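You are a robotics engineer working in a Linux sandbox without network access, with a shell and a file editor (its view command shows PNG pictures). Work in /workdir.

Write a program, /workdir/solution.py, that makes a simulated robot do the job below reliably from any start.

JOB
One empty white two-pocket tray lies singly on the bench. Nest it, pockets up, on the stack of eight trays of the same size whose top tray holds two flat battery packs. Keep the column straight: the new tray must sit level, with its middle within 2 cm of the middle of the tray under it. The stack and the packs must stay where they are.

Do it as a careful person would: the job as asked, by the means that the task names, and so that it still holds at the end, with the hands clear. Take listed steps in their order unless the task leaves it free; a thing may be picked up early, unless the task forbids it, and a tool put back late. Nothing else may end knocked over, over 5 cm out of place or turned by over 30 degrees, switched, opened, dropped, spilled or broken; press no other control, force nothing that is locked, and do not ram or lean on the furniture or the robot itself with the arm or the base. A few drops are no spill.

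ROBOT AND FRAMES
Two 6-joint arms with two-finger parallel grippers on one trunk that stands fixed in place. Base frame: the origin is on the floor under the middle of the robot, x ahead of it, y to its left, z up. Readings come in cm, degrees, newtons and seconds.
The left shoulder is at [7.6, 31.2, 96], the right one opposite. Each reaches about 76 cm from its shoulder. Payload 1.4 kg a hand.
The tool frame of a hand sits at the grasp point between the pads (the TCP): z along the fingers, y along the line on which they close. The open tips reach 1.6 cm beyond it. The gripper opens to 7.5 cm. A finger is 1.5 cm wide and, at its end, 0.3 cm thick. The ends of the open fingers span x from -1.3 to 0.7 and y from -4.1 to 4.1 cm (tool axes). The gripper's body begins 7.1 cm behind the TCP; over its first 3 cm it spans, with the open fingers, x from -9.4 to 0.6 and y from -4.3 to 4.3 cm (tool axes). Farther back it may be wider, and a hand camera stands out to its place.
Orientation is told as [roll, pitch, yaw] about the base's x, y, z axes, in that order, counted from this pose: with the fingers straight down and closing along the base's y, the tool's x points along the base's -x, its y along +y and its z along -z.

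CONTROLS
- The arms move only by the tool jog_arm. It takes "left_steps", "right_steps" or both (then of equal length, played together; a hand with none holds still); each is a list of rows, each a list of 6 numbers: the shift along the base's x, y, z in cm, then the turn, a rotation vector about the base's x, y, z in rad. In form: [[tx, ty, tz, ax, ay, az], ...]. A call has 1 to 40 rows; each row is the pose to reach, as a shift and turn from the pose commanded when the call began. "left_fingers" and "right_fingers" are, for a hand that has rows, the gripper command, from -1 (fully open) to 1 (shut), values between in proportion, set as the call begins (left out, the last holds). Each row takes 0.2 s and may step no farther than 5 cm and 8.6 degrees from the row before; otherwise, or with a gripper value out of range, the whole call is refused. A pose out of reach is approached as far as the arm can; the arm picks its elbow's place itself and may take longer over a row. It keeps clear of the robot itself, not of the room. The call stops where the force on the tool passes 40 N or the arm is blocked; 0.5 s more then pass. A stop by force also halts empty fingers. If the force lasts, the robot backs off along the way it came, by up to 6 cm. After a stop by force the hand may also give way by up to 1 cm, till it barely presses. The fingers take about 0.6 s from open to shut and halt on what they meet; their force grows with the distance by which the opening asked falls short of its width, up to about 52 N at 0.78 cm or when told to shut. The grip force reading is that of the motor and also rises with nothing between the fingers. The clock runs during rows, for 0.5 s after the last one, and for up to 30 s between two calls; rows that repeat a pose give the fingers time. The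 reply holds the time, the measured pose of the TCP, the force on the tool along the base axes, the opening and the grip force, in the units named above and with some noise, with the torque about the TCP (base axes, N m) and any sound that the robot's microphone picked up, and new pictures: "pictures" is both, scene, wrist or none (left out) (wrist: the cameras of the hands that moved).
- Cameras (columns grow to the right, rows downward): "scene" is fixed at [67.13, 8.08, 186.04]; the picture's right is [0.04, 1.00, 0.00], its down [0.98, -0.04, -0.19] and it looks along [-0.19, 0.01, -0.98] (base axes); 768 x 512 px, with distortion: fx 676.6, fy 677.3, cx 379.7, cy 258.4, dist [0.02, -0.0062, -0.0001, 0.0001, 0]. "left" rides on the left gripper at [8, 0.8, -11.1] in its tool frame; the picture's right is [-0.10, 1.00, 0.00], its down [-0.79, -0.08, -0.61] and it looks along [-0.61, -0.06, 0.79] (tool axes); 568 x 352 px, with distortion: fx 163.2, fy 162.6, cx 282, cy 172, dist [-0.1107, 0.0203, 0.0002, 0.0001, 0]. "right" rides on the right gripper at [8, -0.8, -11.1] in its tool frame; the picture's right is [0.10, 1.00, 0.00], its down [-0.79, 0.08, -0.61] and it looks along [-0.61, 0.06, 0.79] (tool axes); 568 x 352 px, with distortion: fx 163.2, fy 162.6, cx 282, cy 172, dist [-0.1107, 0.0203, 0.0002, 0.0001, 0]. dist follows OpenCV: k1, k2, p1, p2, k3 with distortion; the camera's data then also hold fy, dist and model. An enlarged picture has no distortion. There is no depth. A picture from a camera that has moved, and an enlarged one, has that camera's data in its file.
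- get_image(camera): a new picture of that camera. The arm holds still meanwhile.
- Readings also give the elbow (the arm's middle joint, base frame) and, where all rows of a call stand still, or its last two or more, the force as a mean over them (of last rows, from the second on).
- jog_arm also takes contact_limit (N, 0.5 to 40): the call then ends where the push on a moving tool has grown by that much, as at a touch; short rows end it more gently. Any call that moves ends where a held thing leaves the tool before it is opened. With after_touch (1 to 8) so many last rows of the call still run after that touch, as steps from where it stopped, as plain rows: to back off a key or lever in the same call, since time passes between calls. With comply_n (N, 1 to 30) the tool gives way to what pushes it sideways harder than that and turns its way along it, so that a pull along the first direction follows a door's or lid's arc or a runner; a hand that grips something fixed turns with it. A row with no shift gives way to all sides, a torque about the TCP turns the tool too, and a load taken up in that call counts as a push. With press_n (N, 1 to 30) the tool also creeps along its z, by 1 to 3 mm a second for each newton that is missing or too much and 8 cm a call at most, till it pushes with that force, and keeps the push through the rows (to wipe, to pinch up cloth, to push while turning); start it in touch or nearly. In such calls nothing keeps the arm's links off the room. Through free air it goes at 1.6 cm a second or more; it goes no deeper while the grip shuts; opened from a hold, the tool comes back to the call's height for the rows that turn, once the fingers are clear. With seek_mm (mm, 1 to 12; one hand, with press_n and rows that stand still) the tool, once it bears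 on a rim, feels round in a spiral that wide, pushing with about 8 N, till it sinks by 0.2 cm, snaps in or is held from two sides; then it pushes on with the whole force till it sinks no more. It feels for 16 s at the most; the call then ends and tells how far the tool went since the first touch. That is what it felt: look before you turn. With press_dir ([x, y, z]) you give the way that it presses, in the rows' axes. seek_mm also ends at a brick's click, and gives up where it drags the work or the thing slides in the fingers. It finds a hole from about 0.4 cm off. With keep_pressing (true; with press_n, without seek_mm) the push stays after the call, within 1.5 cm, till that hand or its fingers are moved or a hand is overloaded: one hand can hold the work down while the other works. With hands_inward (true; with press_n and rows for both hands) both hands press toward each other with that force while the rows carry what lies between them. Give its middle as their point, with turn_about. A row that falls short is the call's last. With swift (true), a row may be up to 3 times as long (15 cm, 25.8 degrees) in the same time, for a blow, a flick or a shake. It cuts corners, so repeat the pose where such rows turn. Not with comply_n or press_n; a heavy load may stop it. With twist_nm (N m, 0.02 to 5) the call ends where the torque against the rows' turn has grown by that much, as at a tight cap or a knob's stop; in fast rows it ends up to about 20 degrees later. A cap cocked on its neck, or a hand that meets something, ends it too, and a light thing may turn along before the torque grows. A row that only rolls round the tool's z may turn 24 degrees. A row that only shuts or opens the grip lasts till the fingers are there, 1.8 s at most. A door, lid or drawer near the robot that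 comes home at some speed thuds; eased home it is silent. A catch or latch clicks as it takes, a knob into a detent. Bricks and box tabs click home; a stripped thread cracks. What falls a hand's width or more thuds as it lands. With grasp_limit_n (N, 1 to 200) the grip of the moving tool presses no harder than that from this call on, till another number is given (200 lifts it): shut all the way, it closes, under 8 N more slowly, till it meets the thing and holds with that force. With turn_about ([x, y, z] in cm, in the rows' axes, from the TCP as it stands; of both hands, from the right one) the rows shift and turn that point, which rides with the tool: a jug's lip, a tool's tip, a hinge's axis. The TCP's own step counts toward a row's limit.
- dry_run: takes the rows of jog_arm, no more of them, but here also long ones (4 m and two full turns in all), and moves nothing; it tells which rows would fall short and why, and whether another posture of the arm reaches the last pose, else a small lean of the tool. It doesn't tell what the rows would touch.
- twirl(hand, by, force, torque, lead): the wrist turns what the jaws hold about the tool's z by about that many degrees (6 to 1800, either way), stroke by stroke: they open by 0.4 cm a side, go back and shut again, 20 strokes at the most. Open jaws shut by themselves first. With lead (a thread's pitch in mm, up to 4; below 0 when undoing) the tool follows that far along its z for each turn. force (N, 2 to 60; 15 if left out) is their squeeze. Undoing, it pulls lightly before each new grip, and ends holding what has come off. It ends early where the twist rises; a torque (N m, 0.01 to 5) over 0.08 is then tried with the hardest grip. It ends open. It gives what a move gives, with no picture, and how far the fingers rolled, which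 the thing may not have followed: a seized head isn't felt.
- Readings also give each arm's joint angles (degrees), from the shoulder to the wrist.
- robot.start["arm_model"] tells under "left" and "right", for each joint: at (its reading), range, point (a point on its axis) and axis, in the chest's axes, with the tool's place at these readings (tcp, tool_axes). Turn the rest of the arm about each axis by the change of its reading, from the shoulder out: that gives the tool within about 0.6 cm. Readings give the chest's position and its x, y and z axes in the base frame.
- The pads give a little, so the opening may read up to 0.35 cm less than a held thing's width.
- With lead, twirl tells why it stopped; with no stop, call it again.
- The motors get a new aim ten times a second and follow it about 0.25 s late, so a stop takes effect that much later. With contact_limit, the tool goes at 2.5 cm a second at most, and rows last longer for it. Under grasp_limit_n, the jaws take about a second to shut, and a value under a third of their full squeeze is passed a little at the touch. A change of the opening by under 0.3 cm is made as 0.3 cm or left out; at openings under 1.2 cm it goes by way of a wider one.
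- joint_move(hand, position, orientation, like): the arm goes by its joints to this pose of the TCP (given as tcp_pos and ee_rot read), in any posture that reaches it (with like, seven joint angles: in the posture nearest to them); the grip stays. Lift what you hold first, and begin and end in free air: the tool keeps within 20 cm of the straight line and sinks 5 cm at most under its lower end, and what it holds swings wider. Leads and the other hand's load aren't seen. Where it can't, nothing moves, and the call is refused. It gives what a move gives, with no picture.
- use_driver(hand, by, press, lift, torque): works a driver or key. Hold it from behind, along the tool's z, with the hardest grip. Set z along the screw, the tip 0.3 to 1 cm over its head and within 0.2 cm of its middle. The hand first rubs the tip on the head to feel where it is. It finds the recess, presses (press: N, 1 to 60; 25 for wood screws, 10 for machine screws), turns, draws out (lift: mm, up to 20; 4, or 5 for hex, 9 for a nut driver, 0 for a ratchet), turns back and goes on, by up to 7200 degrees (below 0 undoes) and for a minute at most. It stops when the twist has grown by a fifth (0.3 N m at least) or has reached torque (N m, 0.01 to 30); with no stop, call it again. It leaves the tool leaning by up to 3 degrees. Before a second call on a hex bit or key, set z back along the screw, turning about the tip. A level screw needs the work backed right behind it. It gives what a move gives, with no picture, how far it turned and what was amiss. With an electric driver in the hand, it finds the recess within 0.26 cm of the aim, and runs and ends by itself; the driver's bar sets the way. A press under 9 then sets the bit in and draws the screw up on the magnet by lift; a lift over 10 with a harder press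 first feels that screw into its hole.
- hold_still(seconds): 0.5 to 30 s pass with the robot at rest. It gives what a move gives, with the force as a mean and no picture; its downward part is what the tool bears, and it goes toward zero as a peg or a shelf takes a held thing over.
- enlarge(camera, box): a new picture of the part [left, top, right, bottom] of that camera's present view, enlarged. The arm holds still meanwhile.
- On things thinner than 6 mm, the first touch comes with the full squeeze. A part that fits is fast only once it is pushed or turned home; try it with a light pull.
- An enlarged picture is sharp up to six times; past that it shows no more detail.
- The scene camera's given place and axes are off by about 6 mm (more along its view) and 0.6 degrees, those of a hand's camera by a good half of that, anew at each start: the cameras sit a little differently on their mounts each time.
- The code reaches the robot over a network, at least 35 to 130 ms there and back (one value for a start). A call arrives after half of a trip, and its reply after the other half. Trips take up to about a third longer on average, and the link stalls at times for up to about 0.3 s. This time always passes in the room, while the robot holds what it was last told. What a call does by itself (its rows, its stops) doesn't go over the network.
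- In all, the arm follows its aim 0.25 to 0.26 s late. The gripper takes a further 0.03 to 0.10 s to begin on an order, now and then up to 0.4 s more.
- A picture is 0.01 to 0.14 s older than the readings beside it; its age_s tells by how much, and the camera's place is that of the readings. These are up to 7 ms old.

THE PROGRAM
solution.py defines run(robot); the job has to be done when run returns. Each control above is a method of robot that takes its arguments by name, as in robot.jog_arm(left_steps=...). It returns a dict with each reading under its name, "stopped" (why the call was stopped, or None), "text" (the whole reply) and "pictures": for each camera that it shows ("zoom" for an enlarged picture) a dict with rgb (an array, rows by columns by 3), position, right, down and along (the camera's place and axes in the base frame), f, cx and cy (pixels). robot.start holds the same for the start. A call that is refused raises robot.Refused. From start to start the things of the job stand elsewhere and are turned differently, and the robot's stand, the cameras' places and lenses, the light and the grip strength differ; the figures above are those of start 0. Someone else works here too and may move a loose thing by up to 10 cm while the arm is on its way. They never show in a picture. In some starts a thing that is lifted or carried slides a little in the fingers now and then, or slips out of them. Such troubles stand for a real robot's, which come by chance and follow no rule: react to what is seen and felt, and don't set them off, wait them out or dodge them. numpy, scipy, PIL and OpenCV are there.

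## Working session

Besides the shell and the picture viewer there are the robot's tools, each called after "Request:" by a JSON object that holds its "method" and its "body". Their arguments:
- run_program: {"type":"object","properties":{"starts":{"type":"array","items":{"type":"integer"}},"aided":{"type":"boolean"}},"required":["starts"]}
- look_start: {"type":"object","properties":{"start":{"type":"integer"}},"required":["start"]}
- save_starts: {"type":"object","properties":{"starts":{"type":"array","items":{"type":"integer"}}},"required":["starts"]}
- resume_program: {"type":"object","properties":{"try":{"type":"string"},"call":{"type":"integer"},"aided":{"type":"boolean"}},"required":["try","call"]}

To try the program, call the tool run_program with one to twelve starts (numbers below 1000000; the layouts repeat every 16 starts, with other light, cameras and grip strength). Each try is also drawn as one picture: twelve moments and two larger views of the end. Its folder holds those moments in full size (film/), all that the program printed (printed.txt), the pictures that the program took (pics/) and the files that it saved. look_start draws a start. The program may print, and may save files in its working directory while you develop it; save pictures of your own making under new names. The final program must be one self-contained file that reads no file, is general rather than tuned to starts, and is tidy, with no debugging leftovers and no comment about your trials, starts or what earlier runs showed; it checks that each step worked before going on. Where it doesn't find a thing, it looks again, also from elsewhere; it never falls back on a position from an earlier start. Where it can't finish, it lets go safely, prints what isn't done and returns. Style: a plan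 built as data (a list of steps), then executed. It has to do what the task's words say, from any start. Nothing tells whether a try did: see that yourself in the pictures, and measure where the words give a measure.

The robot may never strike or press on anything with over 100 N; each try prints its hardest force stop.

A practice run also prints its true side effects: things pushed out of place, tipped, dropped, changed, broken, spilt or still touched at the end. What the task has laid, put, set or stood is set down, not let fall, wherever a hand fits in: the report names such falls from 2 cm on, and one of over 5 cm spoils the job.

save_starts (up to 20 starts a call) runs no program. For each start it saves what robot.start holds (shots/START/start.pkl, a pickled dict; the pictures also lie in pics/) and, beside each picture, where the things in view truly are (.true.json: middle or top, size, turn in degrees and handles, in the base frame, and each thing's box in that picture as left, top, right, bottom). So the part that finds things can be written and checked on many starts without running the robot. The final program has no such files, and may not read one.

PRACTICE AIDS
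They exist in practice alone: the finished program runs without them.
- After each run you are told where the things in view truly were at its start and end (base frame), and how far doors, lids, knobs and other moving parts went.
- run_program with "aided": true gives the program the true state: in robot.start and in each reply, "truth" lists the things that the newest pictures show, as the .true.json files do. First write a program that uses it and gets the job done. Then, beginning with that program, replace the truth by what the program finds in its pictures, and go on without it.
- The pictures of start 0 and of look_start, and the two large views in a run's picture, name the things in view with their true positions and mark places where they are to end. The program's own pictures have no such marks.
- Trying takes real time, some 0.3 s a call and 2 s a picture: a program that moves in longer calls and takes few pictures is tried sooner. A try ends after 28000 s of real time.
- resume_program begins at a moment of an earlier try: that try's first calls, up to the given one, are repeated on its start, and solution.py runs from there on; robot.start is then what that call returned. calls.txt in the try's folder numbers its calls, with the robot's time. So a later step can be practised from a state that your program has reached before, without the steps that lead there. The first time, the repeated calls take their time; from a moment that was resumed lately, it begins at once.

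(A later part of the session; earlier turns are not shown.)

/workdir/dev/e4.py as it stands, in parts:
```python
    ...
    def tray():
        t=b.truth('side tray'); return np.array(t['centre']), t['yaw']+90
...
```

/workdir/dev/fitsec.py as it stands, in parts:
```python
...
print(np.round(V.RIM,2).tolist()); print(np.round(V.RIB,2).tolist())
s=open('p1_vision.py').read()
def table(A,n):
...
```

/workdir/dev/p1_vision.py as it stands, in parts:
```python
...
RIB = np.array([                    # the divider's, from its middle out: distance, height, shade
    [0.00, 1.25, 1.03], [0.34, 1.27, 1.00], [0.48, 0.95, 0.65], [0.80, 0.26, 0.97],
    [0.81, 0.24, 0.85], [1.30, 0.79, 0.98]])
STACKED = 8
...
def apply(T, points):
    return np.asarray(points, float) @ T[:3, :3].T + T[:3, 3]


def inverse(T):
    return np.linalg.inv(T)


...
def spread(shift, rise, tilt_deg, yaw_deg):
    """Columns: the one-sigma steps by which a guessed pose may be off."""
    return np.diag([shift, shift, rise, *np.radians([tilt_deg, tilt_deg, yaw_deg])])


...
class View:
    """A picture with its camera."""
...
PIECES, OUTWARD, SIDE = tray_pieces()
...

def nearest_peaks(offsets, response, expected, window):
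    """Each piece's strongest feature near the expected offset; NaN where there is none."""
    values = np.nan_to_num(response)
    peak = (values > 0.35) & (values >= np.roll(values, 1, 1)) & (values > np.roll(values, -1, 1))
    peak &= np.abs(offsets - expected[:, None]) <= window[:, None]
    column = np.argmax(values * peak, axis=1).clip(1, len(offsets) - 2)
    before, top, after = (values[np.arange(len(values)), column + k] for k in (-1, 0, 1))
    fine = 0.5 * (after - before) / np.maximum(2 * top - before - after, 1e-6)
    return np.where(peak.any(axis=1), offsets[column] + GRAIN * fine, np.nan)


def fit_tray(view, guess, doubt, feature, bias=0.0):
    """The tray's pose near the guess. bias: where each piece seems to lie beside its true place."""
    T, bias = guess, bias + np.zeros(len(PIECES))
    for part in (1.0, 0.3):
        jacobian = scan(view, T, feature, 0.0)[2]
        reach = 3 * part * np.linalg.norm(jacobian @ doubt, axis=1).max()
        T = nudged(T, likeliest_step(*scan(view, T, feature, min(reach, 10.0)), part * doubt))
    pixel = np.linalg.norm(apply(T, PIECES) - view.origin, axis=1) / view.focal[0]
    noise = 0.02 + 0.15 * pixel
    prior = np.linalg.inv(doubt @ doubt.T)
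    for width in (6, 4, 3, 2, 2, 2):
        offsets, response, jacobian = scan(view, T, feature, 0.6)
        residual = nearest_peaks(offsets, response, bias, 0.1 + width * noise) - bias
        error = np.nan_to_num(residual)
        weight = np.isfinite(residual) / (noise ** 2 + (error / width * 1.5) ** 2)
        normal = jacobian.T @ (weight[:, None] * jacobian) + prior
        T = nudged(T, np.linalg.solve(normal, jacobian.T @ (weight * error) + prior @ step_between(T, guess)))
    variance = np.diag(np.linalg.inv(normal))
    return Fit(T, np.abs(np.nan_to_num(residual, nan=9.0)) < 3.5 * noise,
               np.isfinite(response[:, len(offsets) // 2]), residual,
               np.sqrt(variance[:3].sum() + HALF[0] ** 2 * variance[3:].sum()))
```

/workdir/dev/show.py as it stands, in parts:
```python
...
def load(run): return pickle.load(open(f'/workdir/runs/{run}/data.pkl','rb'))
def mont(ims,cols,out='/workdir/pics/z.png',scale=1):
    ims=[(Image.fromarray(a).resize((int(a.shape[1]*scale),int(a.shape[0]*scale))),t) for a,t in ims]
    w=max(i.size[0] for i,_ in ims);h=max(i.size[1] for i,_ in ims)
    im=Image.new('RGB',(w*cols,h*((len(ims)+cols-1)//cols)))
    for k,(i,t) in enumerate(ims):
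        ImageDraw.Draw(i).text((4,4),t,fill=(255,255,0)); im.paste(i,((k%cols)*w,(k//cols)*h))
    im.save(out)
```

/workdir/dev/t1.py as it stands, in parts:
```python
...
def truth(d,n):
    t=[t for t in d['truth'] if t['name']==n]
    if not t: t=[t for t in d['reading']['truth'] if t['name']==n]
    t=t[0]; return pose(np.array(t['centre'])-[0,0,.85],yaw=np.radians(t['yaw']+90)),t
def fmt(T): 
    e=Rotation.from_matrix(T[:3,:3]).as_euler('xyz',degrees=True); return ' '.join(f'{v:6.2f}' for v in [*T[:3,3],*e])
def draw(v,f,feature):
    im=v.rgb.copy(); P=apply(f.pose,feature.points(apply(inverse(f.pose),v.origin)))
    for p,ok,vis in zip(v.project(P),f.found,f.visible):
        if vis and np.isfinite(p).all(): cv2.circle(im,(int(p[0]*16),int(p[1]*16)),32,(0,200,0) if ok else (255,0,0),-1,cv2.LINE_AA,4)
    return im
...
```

```bash
cd /workdir; cat dev/kin.py; cat dev/lib0.py; cat dev/e4.py; cat dev/show.py; cat dev/t1.py; cat dev/mont.py
```

```text
import pickle, numpy as np
from scipy.spatial.transform import Rotation as Rot
from scipy.optimize import least_squares
S=pickle.load(open('/workdir/shots/0/start.pkl','rb'))
R0=np.diag([-1.,1,-1])
def rv(v): return Rot.from_rotvec(v).as_matrix()
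class Arm:
    def __init__(s,m):
        s.idx=[0,1,3,4,5,6]
        s.at=np.array(m['at'])[s.idx]; s.rng=np.array(m['range'])[s.idx]
        s.pt=np.array(m['point'])[s.idx]+[0,0,96]; s.ax=np.array(m['axis'])[s.idx]
        s.ax/=np.linalg.norm(s.ax,axis=1)[:,None]
        s.tcp=np.array(m['tcp'])+[0,0,96]; s.R=Rot.from_matrix(np.array(m['tool_axes']).T).as_matrix()
    def fk(s,q):
        R=np.eye(3);t=np.zeros(3)
        for i in range(6):
            Ri=rv(s.ax[i]*np.radians(q[i]-s.at[i])); t=t+R@(s.pt[i]-Ri@s.pt[i]); R=R@Ri
        return R@s.tcp+t,R@s.R
    def ik(s,p,R,q0=None):
        def f(q):
            a,b=s.fk(q); return np.r_[a-p,30*Rot.from_matrix(b@R.T).as_rotvec()]
        q0=np.clip(s.at if q0 is None else q0,s.rng[:,0]+1,s.rng[:,1]-1)
        r=least_squares(f,q0,bounds=(s.rng[:,0],s.rng[:,1]))
        return r.x,np.linalg.norm(r.fun)
arms={h:Arm(S['arm_model'][h]) for h in ('left','right')}
def tool(yaw,lean):
    """lean>0: fingers point away from the camera's side"""
    return rv([0,0,np.radians(yaw)])@rv([0,-np.radians(lean),0])@R0
if __name__=='__main__':
    def show(name,h,pts,opts):
        print(name,h)
        for p in pts:
            out=[]
            for y,l in opts:
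                q,e=arms[h].ik(np.array(p,float),tool(y,l))
                out.append(f'{y}/{l}: '+(f'ok e{q[2]:.0f} r{q[5]:.0f}' if e<.05 else f'-{e:.1f}'))
            print('  ',p,' | '.join(out))
    stacks=[(50.4,-18.7),(50.4,-23.7),(55.4,-18.7),(60.4,-18.7),(60.4,-23.7),(65.4,-18.7)]
    show('left wall mid, stack','left',[(x,y+12,88.5) for x,y in stacks],[(0,l) for l in (0,15,30,45,60)])
    show('right wall mid, stack','right',[(x,y-12,88.5) for x,y in stacks],[(0,l) for l in (0,15,30,45,60)])
    show('left wall mid, stack','right',[(x,y+12,88.5) for x,y in stacks],[(0,l) for l in (0,15,30,45,60)])
    show('near wall mid, stack','left',[(x-16.3,y,88.5) for x,y in stacks],[(-90,l) for l in (0,15,30,45)]+[(90,l) for l in (0,-15,-30)])
    show('near wall mid, stack','right',[(x-16.3,y,88.5) for x,y in stacks],[(-90,l) for l in (0,-15,-30)]+[(90,l) for l in (0,15,30)])
    show('divider, stack','right',[(x,y,88.5) for x,y in stacks],[(-90,l) for l in (0,-15,-30)]+[(90,l) for l in (0,15,30)])
    trays=[(68.5,27.7),(66,25.6),(60.7,27.2),(48.4,33.9),(44.7,19.7),(53.5,15.6),(50,12),(45,10)]
    show('right wall mid, bench','right',[(x,y-12,78) for x,y in trays],[(0,l) for l in (0,15,30,45,60)])
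    show('near wall mid, bench','right',[(x-16.3,y,78) for x,y in trays],[(-90,l) for l in (0,-15,-30)]+[(90,l) for l in (0,15,30,45)])
    show('near wall mid, bench','left',[(x-16.3,y,78) for x,y in trays],[(-90,l) for l in (0,15,30)]+[(90,l) for l in (0,-15)])
    show('right wall mid, bench','left',[(x,y-12,78) for x,y in trays],[(0,l) for l in (0,15,30,45,60)])
    show('left wall mid, bench','left',[(x,y+12,78) for x,y in trays],[(0,l) for l in (0,15,30,45,60)])
import numpy as np, pickle
from scipy.spatial.transform import Rotation as Rot
R0=np.diag([-1.,1,-1])
def rv(v): return Rot.from_rotvec(v).as_matrix()
def tool(yaw,lean=0): return rv([0,0,np.radians(yaw)])@rv([0,-np.radians(lean),0])@R0
def ee(r,h): return np.array(r[h+'_tcp_pos'],float), Rot.from_euler('xyz',r[h+'_ee_rot'],degrees=True).as_matrix()@R0
class B:
    def __init__(s,robot): s.r=robot; s.last=robot.start; s.log=[]
    def pose(s,h): return ee(s.last,h)
    def go(s,h,p=None,R=None,d=None,step=2.5,w=None,hold=0,**kw):
        p0,Ra=s.pose(h)
        dp=np.array(d,float) if d is not None else (np.zeros(3) if p is None else np.array(p,float)-p0)
        dr=np.zeros(3) if R is None else Rot.from_matrix(R@Ra.T).as_rotvec()
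        n=int(min(40-hold,max(1,np.ceil(np.linalg.norm(dp)/step),np.ceil(np.degrees(np.linalg.norm(dr))/6))))
        rows=[list(np.r_[dp,dr]*k/n) for k in range(1,n+1)]; rows+=[rows[-1]]*hold
        a={h+'_steps':rows}
        if w is not None: a[h+'_fingers']=float(1-2*w/7.5)
        s.last=s.r.jog_arm(**a,**kw); return s.last
    def show(s,h,tag=''):
        r=s.last
        t=[x for x in r.get('truth',[]) if x['name']=='side tray']
        print(tag,r[h+'_tcp_pos'],r[h+'_ee_rot'],'F',r[h+'_ft_force'],'w',r[h+'_gripper_width'],(r['stopped'] or '')[:30],*[(x['centre'],x['yaw'],x['tilt'],x['foot_top_z']) for x in t])
    def truth(s,name): return [x for x in s.last['truth'] if x['name']==name][0]
def rz(a): return rv([0,0,np.radians(a)])
def proj(p,X):
    d=np.array(X,float)-p['position']; x=d@p['right']/(d@p['along']); y=d@p['down']/(d@p['along'])
    k=p['dist']; r=x*x+y*y; s=1+k[0]*r+k[1]*r*r
    return np.c_[p['cx']+p['f']*x*s, p['cy']+p['fy']*y*s]
def run(robot):
    b=B(robot); D=[]; cam=robot.start['pictures']['scene']
    def keep(tag,r,name):
        D.append(dict(tag=tag,pic=r['pictures'][name],name=name,reading={k:v for k,v in b.last.items() if k not in('pictures','text')},truth=r['truth']))
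    def pic(tag,name):
        r=robot.get_image(camera=name); keep(tag,r,name)
        if name=='scene': b.last['truth']=r['truth']
    def zoom(tag,c):
        u=proj(cam,[c+[i*19.5,j*15.5,k] for i in(-1,1) for j in(-1,1) for k in (0,3)])
        lo=np.maximum(u.min(0),0);hi=np.minimum(u.max(0),[768,512])
        r=robot.enlarge(camera='scene',box=[int(v) for v in [*lo,*hi]]); keep(tag,r,'zoom'); b.last['truth']=r['truth']
    def tray():
        t=b.truth('side tray'); return np.array(t['centre']), t['yaw']+90
    def settle(h,p,R,n=2,**k):
        for i in range(n):
            b.go(h,p,R,**k)
            if b.last['stopped']: break
    try:
        st=b.truth('left tray'); sc=np.array(st['centre']); sy=st['yaw']+90
        b.go('right',[22,-38,102],tool(0)); pic('parked','scene'); zoom('stack',sc+[0,0,.8])
        h='left'
        for i in range(2):
            c,a=tray(); b.go(h,c+rz(a)@[-min(16,max(10,c[0]-50)),0,10],tool(-90+a)); pic('L hover scene','scene')
        pic('L hover',h)
        c,a=tray(); g=c+rz(a)@[-16.35,0,1.5]; R=tool(-90+a)
        settle(h,g+[0,0,3],R,w=4); pic('L above',h); settle(h,g,R,contact_limit=20); b.go(h,w=0,hold=5,grasp_limit_n=30); b.show(h,'shut'); pic('L shut',h)
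        settle(h,g+[0,0,3],R); pic('L lifted',h)
        g=np.array([sc[0]-3-16.35,sc[1]+30,78.3]); R=tool(-90)
        b.go(h,g+[0,0,3],R); settle(h,g,R)
        b.go(h,w=3.5,hold=3); b.go(h,d=[0,0,10]); b.go(h,[25,45,98],tool(0)); pic('staged','scene')
        h='right'
        c,a=tray(); zoom('tray',c); g=c+rz(a)@[-16.35,0,1.5]; R=tool(90+a,30)
        b.go(h,[28,-5,100],R); b.go(h,g+[2,-2,10],R); pic('R hover',h)
        settle(h,g+[0,0,3],R,w=4); pic('R above',h); settle(h,g,R,contact_limit=20); b.go(h,w=0,hold=5,grasp_limit_n=30); b.show(h,'shut'); pic('R shut',h)
        settle(h,g+[0,0,3],R); settle(h,g+[0,-2,14.5],R); pic('R high',h); zoom('high',c+[0,-2,14]); b.show(h,'high')
        g=sc+rz(sy)@[-16.35,0,1.5+1.3]; R=tool(90+sy,30)
        settle(h,g+[0,0,4],R); zoom('over',sc+[0,0,.8]); b.show(h,'over')
        c,a=tray(); g[:2]+=sc[:2]-c[:2]; g[2]+=sc[2]+1.3+4-c[2]; R=rz(sy-a)@R
        settle(h,g+[0,0,1.5],R,n=4); zoom('low',sc+[0,0,.8]); b.show(h,'low')
        settle(h,g,R,n=2); zoom('down',sc+[0,0,.8]); b.show(h,'down')
        b.go(h,w=3,hold=3); b.go(h,d=[0,0,6]); b.go(h,[22,-38,102],tool(0)); zoom('end',sc+[0,0,.8]); b.show(h,'end')
    finally:
        pickle.dump(D,open('data.pkl','wb'))
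import sys,pickle
from PIL import Image, ImageDraw
def load(run): return pickle.load(open(f'/workdir/runs/{run}/data.pkl','rb'))
def mont(ims,cols,out='/workdir/pics/z.png',scale=1):
    ims=[(Image.fromarray(a).resize((int(a.shape[1]*scale),int(a.shape[0]*scale))),t) for a,t in ims]
    w=max(i.size[0] for i,_ in ims);h=max(i.size[1] for i,_ in ims)
    im=Image.new('RGB',(w*cols,h*((len(ims)+cols-1)//cols)))
    for k,(i,t) in enumerate(ims):
        ImageDraw.Draw(i).text((4,4),t,fill=(255,255,0)); im.paste(i,((k%cols)*w,(k//cols)*h))
    im.save(out)
from p1_vision import *
from show import *
import time,sys
def truth(d,n):
    t=[t for t in d['truth'] if t['name']==n]
    if not t: t=[t for t in d['reading']['truth'] if t['name']==n]
    t=t[0]; return pose(np.array(t['centre'])-[0,0,.85],yaw=np.radians(t['yaw']+90)),t
def fmt(T): 
    e=Rotation.from_matrix(T[:3,:3]).as_euler('xyz',degrees=True); return ' '.join(f'{v:6.2f}' for v in [*T[:3,3],*e])
def draw(v,f,feature):
    im=v.rgb.copy(); P=apply(f.pose,feature.points(apply(inverse(f.pose),v.origin)))
    for p,ok,vis in zip(v.project(P),f.found,f.visible):
        if vis and np.isfinite(p).all(): cv2.circle(im,(int(p[0]*16),int(p[1]*16)),32,(0,200,0) if ok else (255,0,0),-1,cv2.LINE_AA,4)
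    return im
if __name__=='__main__':
  ims=[]
  for r in ['008_start2','008_start11','008_start26','008_start5','008_start24','008_start15']:
    print(r)
    for d in load(r):
        if d['name']!='zoom' or d['tag'] in('high','tray'): continue
        v=View(d['pic']); t0=time.time()
        if d['tag']=='stack':
            G,t=truth(d,'left tray'); f=fit_tray(v,G,spread(1.2,1.2,.7,1.5),Section); S=f.pose; GS=G; bias=np.array([np.nanmedian(f.residual[SIDE==k]) for k in range(5)])[SIDE]*int(sys.argv[1])
            print('  stack ',fmt(inverse(G)@S),f.found.sum(),f.sides,round(f.doubt,3),np.round([np.nanmedian(f.residual[SIDE==k]) for k in range(5)],3),round(np.nanstd(f.residual),3),round(time.time()-t0,2))
        else:
            G,t=truth(d,'side tray')
            if G[2,3]<80: continue
            f=fit_tray(v,S@inverse(GS)@nudged(G,np.r_[.5,-.6,.4,0,0,.02]),spread(1,1,3,2.5),Section,bias)
            rel=inverse(S)@f.pose; c=apply(GS@rel,[0,0,.85])
            print(f"  {d['tag']:6}",fmt(rel),f.found.sum(),f.sides,round(f.doubt,3),'err',np.round(c-t['centre'],2),t['tilt'],round(np.degrees(tilt_of(rel)),1),round(np.nanstd(f.residual),3))
            ims.append((draw(v,f,Section),r+d['tag']))
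  mont(ims[:12],4,scale=.6)
import sys
from PIL import Image, ImageDraw
out,cols=sys.argv[1],int(sys.argv[2]); fs=sys.argv[3:]
ims=[Image.open(f).convert('RGB') for f in fs]
w=max(i.size[0] for i in ims);h=max(i.size[1] for i in ims)
im=Image.new('RGB',(w*cols,h*((len(ims)+cols-1)//cols)))
for k,(i,f) in enumerate(zip(ims,fs)):
    ImageDraw.Draw(i).text((4,4),'/'.join(f.split('/')[-3:]),fill=(255,255,0))
    im.paste(i,((k%cols)*w,(k//cols)*h))
im.save(out)
```

```bash
cd /workdir; ls shots/0 shots/0/pics runs; python3 - <<'E'
import pickle,json
S=pickle.load(open('shots/0/start.pkl','rb'))
print(S.keys()); print(S['arm_model']); print({k:v for k,v in S['pictures']['scene'].items() if k!='rgb'})
print(json.load(open('shots/0/pics/000_scene.true.json')) if True else '')
E
python3 dev/mont.py pics/z.png 4 $(for i in 0 1 2 3 4 5 6 7 8 9 10 11 12 13 14 15; do ls shots/$i/pics/*scene.png; done); python3 -c "
from PIL import Image
i=Image.open('pics/z.png'); i.resize((i.size[0]*5//8,i.size[1]*5//8)).save('pics/z.png')"
```

```text
runs:
002_start0
003_start13
004_start0
005_start0
008_start11
008_start15
008_start2
008_start24
008_start26
008_start5

shots/0:
pics
start.pkl

shots/0/pics:
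000_left.json
000_left.png
000_left.true.json
000_right.json
000_right.png
000_right.true.json
000_scene.json
000_scene.png
000_scene.true.json
dict_keys(['stopped', 'text', 'time', 'left_tcp_pos', 'left_ee_rot', 'left_ft_force', 'left_torque', 'left_gripper_width', 'left_grasp_force', 'left_joint angles', 'left_elbow', 'right_tcp_pos', 'right_ee_rot', 'right_ft_force', 'right_torque', 'right_gripper_width', 'right_grasp_force', 'right_joint angles', 'right_elbow', 'chest position', 'chest axes', 'pictures', 'arm_model'])
{'left': {'at': [-36.8, 5.41, 0.0, 88.04, 86.33, 90.57, -36.75], 'range': [[-148.0, 173.0], [-88.0, 118.0], [0.0, 0.0], [2.0, 175.0], [-88.0, 88.0], [2.0, 178.0], [-118.0, 118.0]], 'point': [[6.0, 30.0, -4.09], [7.6, 31.2, 0.0], [7.6, 31.2, 0.0], [9.59, 32.69, 26.28], [29.47, 47.55, 30.8], [32.65, 49.94, 23.41], [29.48, 47.61, 19.87]], 'axis': [[0.0, 0.0, -1.0], [-0.5991, 0.8007, 0.0], [0.0, 0.0, 0.0], [-0.5991, 0.8007, 0.0], [-0.5991, 0.8007, 0.0], [0.8007, 0.5991, 0.0039], [0.0028, -0.0103, 0.9999]], 'slides': [False, False, False, False, False, False, False], 'tcp': [25.04, 47.74, 6.78], 'tool_axes': [[-1.0, -0.001, 0.0028], [-0.001, 0.9999, 0.0103], [-0.0028, 0.0103, -0.9999]]}, 'right': {'at': [42.19, 12.88, 0.0, 88.6, 78.38, 90.11, 41.98], 'range': [[-148.0, 173.0], [-88.0, 118.0], [0.0, 0.0], [2.0, 175.0], [-88.0, 88.0], [2.0, 178.0], [-118.0, 118.0]], 'point': [[6.0, -30.0, -4.09], [7.48, -28.66, 0.0], [7.48, -28.66, 0.0], [11.84, -24.7, 25.74], [30.52, -7.78, 26.74], [33.46, -5.11, 19.35], [30.54, -7.77, 15.81]], 'axis': [[0.0, 0.0, 1.0], [-0.6716, 0.741, 0.0], [0.0, 0.0, 0.0], [-0.6716, 0.741, 0.0], [-0.6716, 0.741, 0.0], [-0.741, -0.6716, -0.0023], [0.003, 0.0001, -1.0]], 'slides': [False, False, False, False, False, False, False], 'tcp': [26.18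, -7.78, 2.69], 'tool_axes': [[-1.0, -0.0036, -0.003], [-0.0036, 1.0, 0.0001], [0.003, 0.0001, -1.0]]}}
{'position': array([ 67.13,   8.08, 186.04]), 'right': array([0.0375, 0.9993, 0.    ]), 'down': array([ 0.9808, -0.0368, -0.1916]), 'along': array([-0.1915,  0.0072, -0.9815]), 'f': 676.6, 'cx': 379.7, 'cy': 258.4, 'fy': 677.3, 'dist': array([ 0.02  , -0.0062, -0.0001,  0.0001,  0.    ]), 'model': 'radial', 'age_s': 0.088}
{'time_s': 0.0, 'things': [{'name': 'side tray', 'centre': [60.7, 27.2, 76.8], 'size': [25.5, 34.0, 1.7], 'yaw': -90.0, 'tilt': 0, 'foot_top_z': [76.0, 77.7], 'box': [412, 248, 588, 470]}, {'name': 'left tray', 'centre': [55.4, -18.7, 85.9], 'size': [25.5, 34.0, 1.7], 'yaw': -92.0, 'tilt': 0, 'foot_top_z': [85.1, 86.8], 'box': [97, 215, 282, 449]}, {'name': 'plain battery pack', 'centre': [44.6, -17.1, 85.7], 'size': [19.0, 9.5, 0.6], 'yaw': -92.0, 'tilt': 0, 'foot_top_z': [85.4, 85.9], 'box': [139, 223, 269, 287]}, {'name': 'laid tape strip', 'centre': [48.4, -22.5, 86.0], 'size': [6.8, 1.6, 0.0], 'yaw': -92.0, 'tilt': 0, 'foot_top_z': [85.9, 86.0], 'box': [144, 275, 191, 287]}, {'name': 'lead of pack b one zero two', 'centre': [50.7, -24.8, 85.6], 'moves': 'turns', 'axis': [-0.03, -1.0, 0.0], 'pivot': [49.2, -24.7, 85.7], 'now': -0.8, 'shut_open': [0.0, 90.0], 'box': [149, 287, 156, 303]}, {'name': 'battery tray', 'centre': [55.4, -18.7, 84.6], 'size': [25.5, 34.0, 1.7], 'yaw': -92.0, 'tilt': 0, 'foot_top_z': [83.8, 85.5], 'box': [273, 219, 283, 446]}, {'name': 'battery tray', 'centre': [55.3, -18.7, 83.3], 'size': [25.5, 34.0, 1.7], 'yaw': -92.0, 'tilt': 0, 'foot_top_z': [82.5, 84.2], 'box': [277, 220, 285, 443]}, {'name': 'battery tray', 'centre': [55.4, -18.7, 82.0], 'size': [25.5, 34.0, 1.7], 'yaw': -92.0, 'tilt': 0, 'foot_top_z': [81.2, 82.9],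 'box': [276, 226, 286, 444]}, {'name': 'battery tray', 'centre': [55.3, -18.7, 80.7], 'size': [25.5, 34.0, 1.7], 'yaw': -92.0, 'tilt': 0, 'foot_top_z': [79.9, 81.6], 'box': [281, 225, 287, 440]}, {'name': 'battery tray', 'centre': [55.2, -18.7, 79.4], 'size': [25.5, 34.0, 1.7], 'yaw': -91.0, 'tilt': 0, 'foot_top_z': [78.6, 80.3], 'box': [281, 227, 287, 441]}, {'name': 'battery tray', 'centre': [55.2, -18.7, 78.1], 'size': [25.5, 34.0, 1.7], 'yaw': -92.0, 'tilt': 0, 'foot_top_z': [77.3, 79.0], 'box': [283, 228, 288, 439]}, {'name': 'battery tray', 'centre': [55.2, -18.7, 76.8], 'size': [25.5, 34.0, 1.7], 'yaw': -92.0, 'tilt': 0, 'foot_top_z': [76.0, 77.7], 'box': [282, 232, 289, 440]}, {'name': 'plain battery pack', 'centre': [61.0, -19.3, 85.7], 'size': [19.0, 9.5, 0.6], 'yaw': -92.0, 'tilt': 0, 'foot_top_z': [85.4, 85.9], 'box': [120, 332, 255, 400]}, {'name': 'laid tape strip', 'centre': [64.8, -24.6, 86.0], 'size': [6.8, 1.6, 0.0], 'yaw': -92.0, 'tilt': 0, 'foot_top_z': [85.9, 86.0], 'box': [126, 388, 174, 400]}]}
```

View /workdir/pics/z.png

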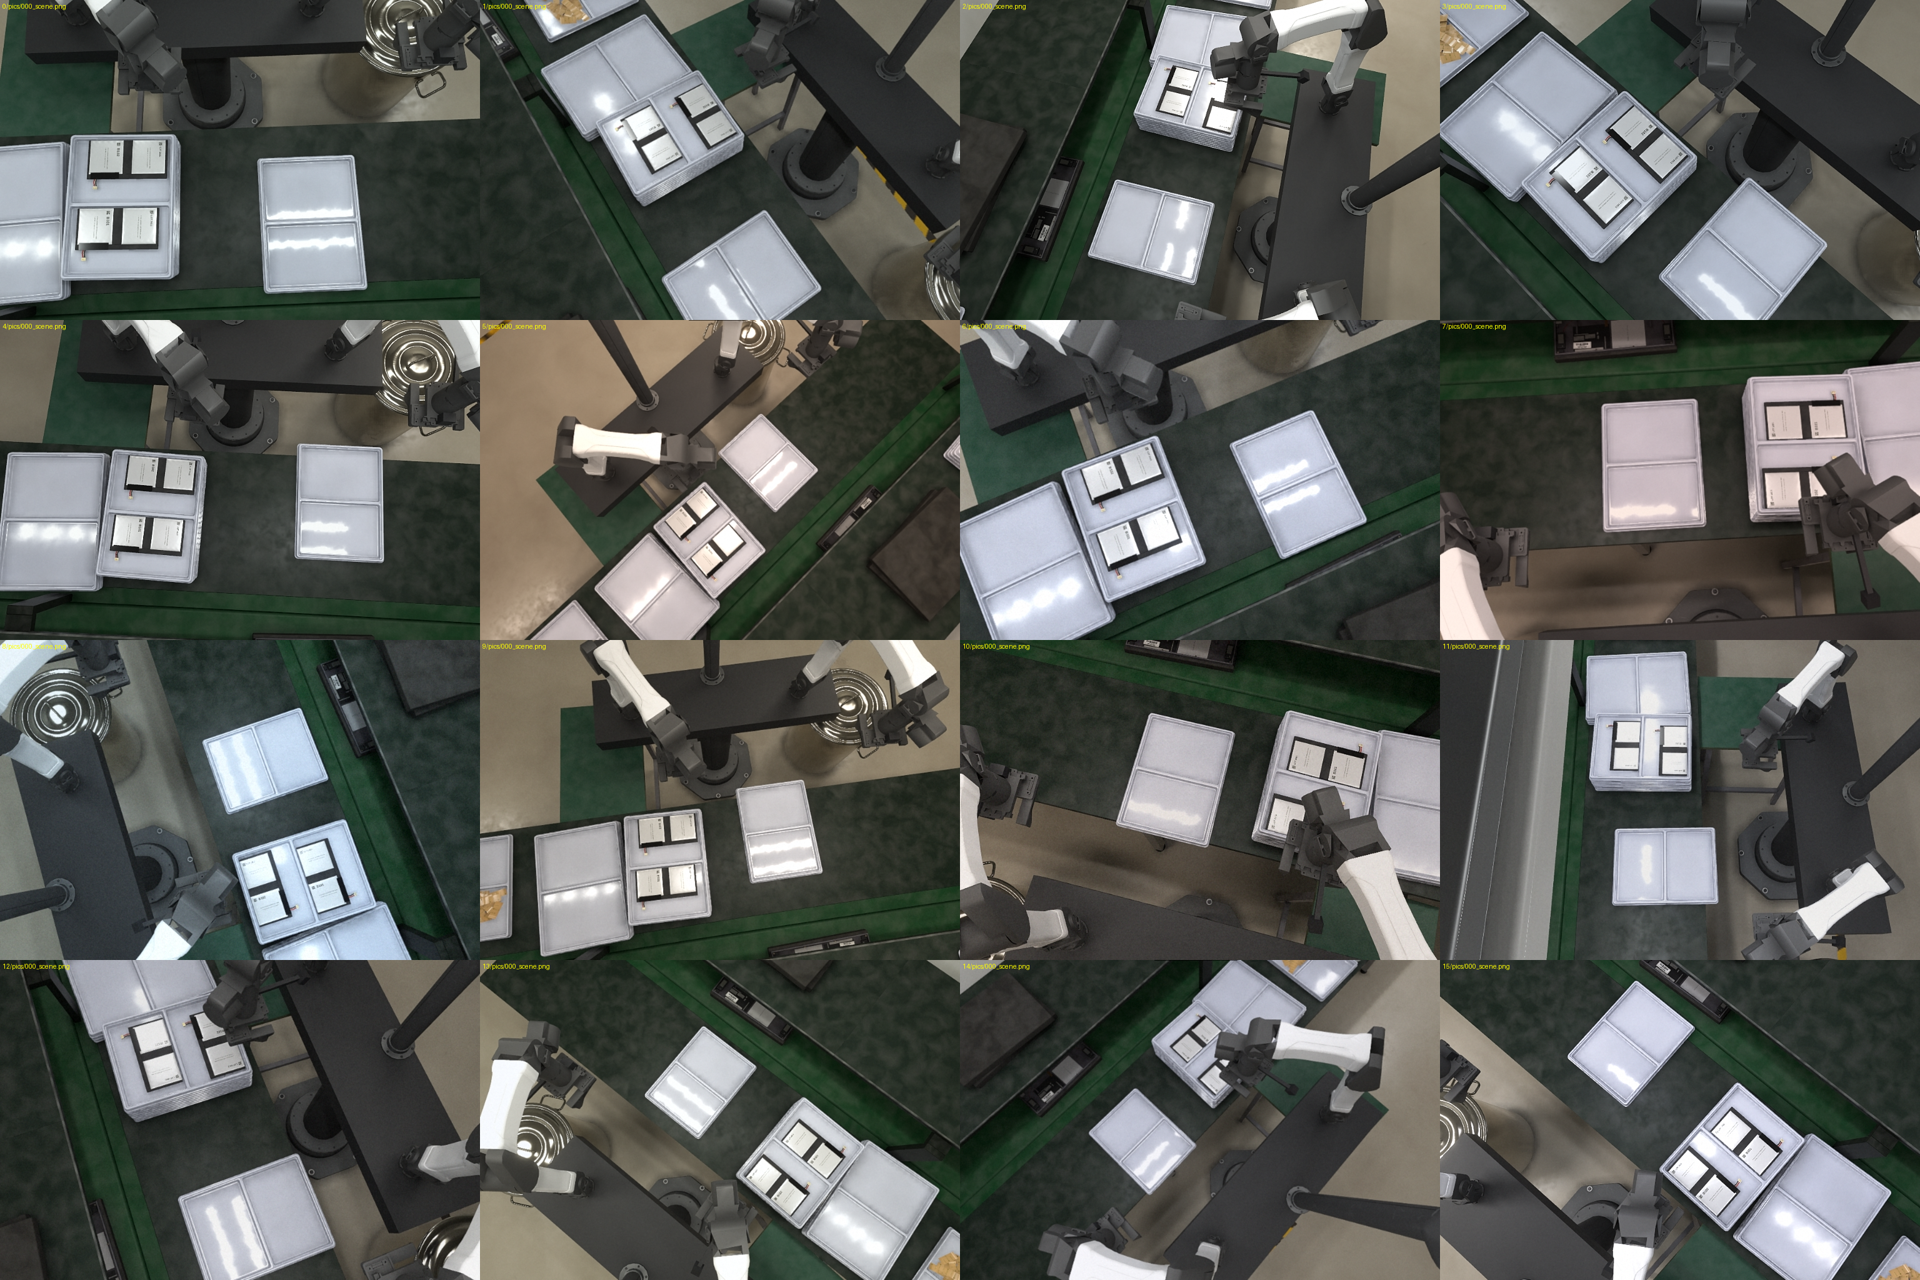

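```bash
cd /workdir/dev; python3 - <<'E'
import re
s=open('p1_vision.py').read()
s=s.replace("""[0.00, 1.25, 1.03], [0.34, 1.27, 1.00], [0.48, 0.95, 0.65], [0.80, 0.26, 0.97],
    [0.81, 0.24, 0.85], [1.30, 0.79, 0.98]])""","""[0.00, 1.25, 1.03], [0.34, 1.27, 1.00], [0.48, 0.95, 0.65], [0.80, 0.26, 0.93],
    [1.30, 0.16, 0.98]])""")
s=s.replace('''def fit_tray(view, guess, doubt, feature, bias=0.0):
    """The tray's pose near the guess. bias: where each piece seems to lie beside its true place."""
    T, bias = guess, bias + np.zeros(len(PIECES))
''','''def fit_tray(view, guess, doubt, feature):
    """The pose near the guess at which the picture shows a tray."""
    T = guess
''').replace("nearest_peaks(offsets, response, bias, 0.1 + width * noise) - bias","nearest_peaks(offsets, response, 0.1 + width * noise)")
s=s.replace('''def nearest_peaks(offsets, response, expected, window):
    """Each piece's strongest feature near the expected offset; NaN where there is none."""''','''def nearest_peaks(offsets, response, window):
    """The offset of each piece's strongest feature within the window; NaN where there is none."""''').replace("np.abs(offsets - expected[:, None])","np.abs(offsets)")
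open('p1_vision.py','w').write(s)
E
cat > t5.py <<'E'
from t1 import *
ims=[]
for r in ['008_start2','008_start11','008_start26','008_start5','008_start24','008_start15']:
    print(r); D=load(r)
    for d in D:
        if d['name'] not in('left','right'): continue
        v=View(d['pic']); t0=time.time()
        try: G,t=truth(d,'side tray')
        except Exception: continue
        # doubt: camera rotation errors about the camera
        lever=G[:3,3]-v.origin
        cols=[np.r_[np.cross(a,lever),a]*np.radians(3) for a in np.eye(3)]
        doubt=np.c_[np.array(cols).T,spread(1,.7,.5,1.5)]
        f=fit_tray(v,G,doubt,Outline)
        h=d['name']; tcp=np.array(d['reading'][h+'_tcp_pos'])
        print(f"  {d['tag']:8}",fmt(inverse(G)@f.pose),'|',f.found.sum(),f.visible.sum(),f.sides,round(f.doubt,3),round(np.nanstd(f.residual),3),'tcp in tray',np.round(apply(inverse(f.pose),tcp),2),'naive',np.round(apply(inverse(G),tcp),2),d['reading'][h+'_gripper_width'])
        if r in('008_start2','008_start5'): ims.append((draw(v,f,Outline),r+d['tag']))
mont(ims[:16],4,scale=.85)
E
python3 t5.py 2>&1 | grep -v Warn
```

```text
008_start2
  L hover    1.08  -0.83   1.70  -1.86  -5.75   2.09 | 24 27 4 0.124 0.009 tcp in tray [-10.04   0.86  10.19] naive [-9.96 -0.05 10.8 ] 7.49
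  L above    0.72  -0.79   2.16  -2.40  -5.60   2.10 | 22 31 4 0.157 0.022 tcp in tray [-12.21   7.4    4.78] naive [-12.13   6.34   5.41] 4.02
  L shut     0.44  -0.63   2.02  -2.43  -5.49   2.22 | 18 28 4 0.201 0.015 tcp in tray [-12.45   7.49   1.7 ] naive [-12.37   6.43   2.2 ] 0.0
  L lifted   0.68  -0.64   2.11  -2.31  -5.92   2.17 | 22 31 4 0.145 0.03 tcp in tray [-12.3    7.37   4.84] naive [-12.3    6.44   5.36] 0.0
  R hover   -0.47  -0.80   0.29   1.51   1.57  -3.74 | 21 21 3 0.281 0.009 tcp in tray [-13.96  -1.59  12.14] naive [-14.19  -1.82  12.76] 7.49
  R above   -0.50  -0.93   0.34   1.29   1.54  -3.71 | 18 19 2 0.549 0.012 tcp in tray [-16.01  -0.03   4.39] naive [-16.36  -0.03   5.16] 4.02
  R shut    -0.38  -1.05   0.33   0.57   0.53  -3.25 | 16 19 2 0.601 0.026 tcp in tray [-16.76   0.24   1.98] naive [-17.08   0.12   2.47] 1.21
  R high     0.02  -1.43   0.68   0.60  -0.64  -4.09 | 15 19 2 0.607 0.014 tcp in tray [-16.74   0.12   1.8 ] naive [-16.69  -0.14   2.29] 1.17
008_start11
  L hover    0.04  -1.38   1.13  -2.19  -2.12  -0.54 | 28 29 4 0.103 0.021 tcp in tray [-9.71  0.86  9.97] naive [-10.02  -0.04  10.69] 7.5
  L above   -0.22  -1.41   1.02  -4.15  -2.23  -0.27 | 18 20 3 0.494 0.029 tcp in tray [-15.94   0.91   5.03] naive [-16.33  -0.06   5.35] 4.0
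  L shut    -0.37  -2.23   0.64  -2.24  -2.26   0.70 | 14 20 2 0.63 0.041 tcp in tray [-15.92   2.39   2.2 ] naive [-16.39   0.05   2.11] 0.88
  L lifted  -0.42  -2.47   0.51  -3.88   0.17  -0.17 | 14 21 2 0.587 0.004 tcp in tray [-15.87   2.19   2.43] naive [-16.27  -0.07   2.84] 0.86
  R hover   -1.78   0.93  -0.48   2.58   3.33   3.52 | 23 23 3 0.196 0.008 tcp in tray [-15.1   -1.84  14.05] naive [-15.86  -2.41  14.33] 7.5
  R above   -0.21   0.26  -1.03   2.06   4.10   2.99 | 20 21 3 0.342 0.011 tcp in tray [-16.67   0.69   4.44] naive [-16.52  -0.06   4.62] 4.0
  R shut     0.19   0.41  -0.80  -0.08  -0.28   3.26 | 16 20 3 0.558 0.023 tcp in tray [-16.35   0.52   1.71] naive [-1.617e+01  1.000e-02  8.300e-01] 1.16
  R high    -0.56   0.70   0.01   0.12   0.09   4.74 | 15 19 2 0.65 0.052 tcp in tray [-16.51   1.24   1.57] naive [-17.11   0.57   1.61] 1.16
008_start26
  L hover   -0.11   0.42  -0.84   2.09   2.50  -1.55 | 23 26 3 0.132 0.008 tcp in tray [-10.29  -0.28  11.38] naive [-9.910e+00 -1.000e-02  1.096e+01] 7.5
  L above    0.25   0.58  -1.01   1.93   2.66  -1.49 | 18 21 3 0.297 0.007 tcp in tray [-16.68  -0.93   5.69] naive [-16.17  -0.12   5.41] 3.99
  L shut     0.49   0.40  -0.96   2.54   0.65  -1.70 | 14 19 2 0.61 0.013 tcp in tray [-16.41  -0.58   2.42] naive [-15.91   0.2    1.62] 0.86
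  L lifted   0.41   0.10  -1.05   2.16   1.18  -1.86 | 14 19 2 0.61 0.005 tcp in tray [-16.42  -0.51   2.54] naive [-15.97   0.03   1.81] 0.86
  R hover   -0.06   1.65   0.60   1.88  -1.17   2.94 | 23 23 3 0.186 0.013 tcp in tray [-14.29  -2.37  12.48] naive [-14.44  -1.87  12.7 ] 7.5
  R above   -0.25   1.66   0.62   1.74  -1.06   2.86 | 19 21 3 0.32 0.007 tcp in tray [-16.08  -0.72   4.96] naive [-1.635e+01 -1.000e-02  5.260e+00] 3.99
  R shut    -0.16   1.22   0.68   1.37  -2.15   3.91 | 17 20 3 0.501 0.025 tcp in tray [-16.16   0.09   1.87] naive [-16.35   0.16   1.94] 1.15
  R high     0.14   1.07   0.82   1.74  -2.57   3.35 | 16 20 3 0.491 0.016 tcp in tray [-16.1   -0.22   1.88] naive [-15.99  -0.15   1.97] 1.13
008_start5
  L hover   -0.93   0.99  -0.55  -0.60   4.20   3.05 | 22 25 3 0.148 0.021 tcp in tray [-9.98 -0.68 10.66] naive [-10.06  -0.06  10.82] 7.5
  L above   -0.64   1.42  -0.96   0.04   4.05   3.19 | 17 21 3 0.43 0.043 tcp in tray [-16.15  -0.55   5.12] naive [-1.633e+01 -1.000e-02  5.290e+00] 4.0
  L shut    -0.40   1.29  -0.84   1.25   2.18   3.22 | 14 18 2 0.614 0.026 tcp in tray [-16.48  -0.41   1.75] naive [-16.75  -0.08   1.53] 0.87
  L lifted  -0.30   1.48  -0.70   1.07   2.11   3.06 | 14 18 2 0.614 0.053 tcp in tray [-16.48  -0.53   1.58] naive [-16.65   0.04   1.47] 0.87
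  R hover   -0.37  -0.09  -0.88  -0.12   2.69   3.37 | 22 22 3 0.197 0.007 tcp in tray [-14.69  -0.87  13.06] naive [-14.35  -1.76  12.86] 7.5
  R above    0.03   0.06  -0.86  -0.32   2.78   3.45 | 20 21 3 0.337 0.006 tcp in tray [-16.82   0.79   5.  ] naive [-16.55  -0.12   4.94] 4.0
  R shut     0.30   0.11  -0.92  -0.97   1.15   3.31 | 17 20 3 0.492 0.014 tcp in tray [-16.22   0.79   2.35] naive [-15.89   0.     1.75] 0.85
  R high    -0.25  -0.37  -1.00  -0.68   2.64   3.10 | 21 21 3 0.247 0.012 tcp in tray [-15.76  -0.07  16.88] naive [-15.2   -1.04  16.59] 0.0
008_start24
  L hover   -0.34   0.37  -0.05  -0.27   1.37   1.47 | 23 25 3 0.142 0.006 tcp in tray [-13.27  -0.06  10.59] naive [-13.34   0.03  10.86] 7.5
  L above   -0.34   0.48  -0.02  -0.66   1.33   1.67 | 16 18 2 0.648 0.009 tcp in tray [-12.2   -5.27   4.92] naive [-12.26  -5.08   5.24] 4.0
  L shut    -0.35   0.21  -0.31  -0.04   1.69   1.49 | 14 17 2 1.134 0.01 tcp in tray [-12.3   -4.71   2.  ] naive [-12.46  -4.81   2.06] 0.0
  L lifted  -0.33   0.47  -0.01  -0.38   1.31   1.74 | 17 19 3 0.442 0.004 tcp in tray [-12.05  -5.11   5.12] naive [-12.1   -4.96   5.42] 0.0
  R hover   -0.42   0.03   0.01  -0.28  -0.55   4.26 | 33 32 4 0.097 0.016 tcp in tray [-18.57  -8.36  16.03] naive [-18.47  -9.62  15.9 ] 7.5
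  R above    0.01   0.82   1.27   0.90  -1.48   4.28 | 33 33 4 0.107 0.018 tcp in tray [-18.89  -8.41  14.73] naive [-18.55  -9.24  15.37] 4.0
  R shut    -0.19   0.61   1.12   0.84  -1.36   4.34 | 31 31 4 0.103 0.034 tcp in tray [-18.54  -7.25  12.95] naive [-18.41  -8.23  13.52] 0.0
  R high    -0.18   0.61   1.12   0.85  -1.35   4.33 | 31 31 4 0.102 0.033 tcp in tray [-18.71  -7.02  12.51] naive [-18.57  -8.01  13.08] 0.0
008_start15
  L hover    0.84  -0.87   0.85  -0.40  -2.45  -1.69 | 20 23 3 0.221 0.009 tcp in tray [-16.21   0.29  10.96] naive [-1.580e+01 -1.000e-02  1.111e+01] 7.5
  L above    0.61  -0.84   0.80  -0.79  -2.50  -1.59 | 17 20 2 0.584 0.008 tcp in tray [-16.7    0.27   5.02] naive [-16.28  -0.03   5.08] 4.0
  L shut     0.51  -0.59   0.87  -0.78  -2.56  -1.34 | 14 18 2 1.109 0.009 tcp in tray [-16.64   0.2    2.03] naive [-16.19   0.02   2.15] 1.15
  L lifted   0.55  -0.84   0.77  -1.51  -1.59  -1.30 | 15 19 2 1.108 0.04 tcp in tray [-16.58   0.36   2.24] naive [-16.07  -0.04   2.54] 1.14
  R hover   -0.76   0.17  -0.27   1.65   1.08  -1.62 | 21 22 3 0.224 0.008 tcp in tray [-13.64  -1.76  12.94] naive [-14.21  -1.58  12.87] 7.5
  R above    0.44   0.79  -0.34   0.97   1.25  -1.71 | 22 26 4 0.21 0.041 tcp in tray [-21.94  -7.92   5.17] naive [-21.61  -6.56   5.17] 4.0
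  R shut     0.89  -0.36  -0.42   2.55   1.55  -0.94 | 21 25 4 0.21 0.015 tcp in tray [-22.49  -6.52   2.22] naive [-21.64  -6.6    2.11] 2.59
  R high    -0.49   0.45  -0.04   0.22   0.98  -1.96 | 30 30 4 0.128 0.05 tcp in tray [-21.13  -9.77  16.51] naive [-21.66  -8.66  16.79] 0.0
```

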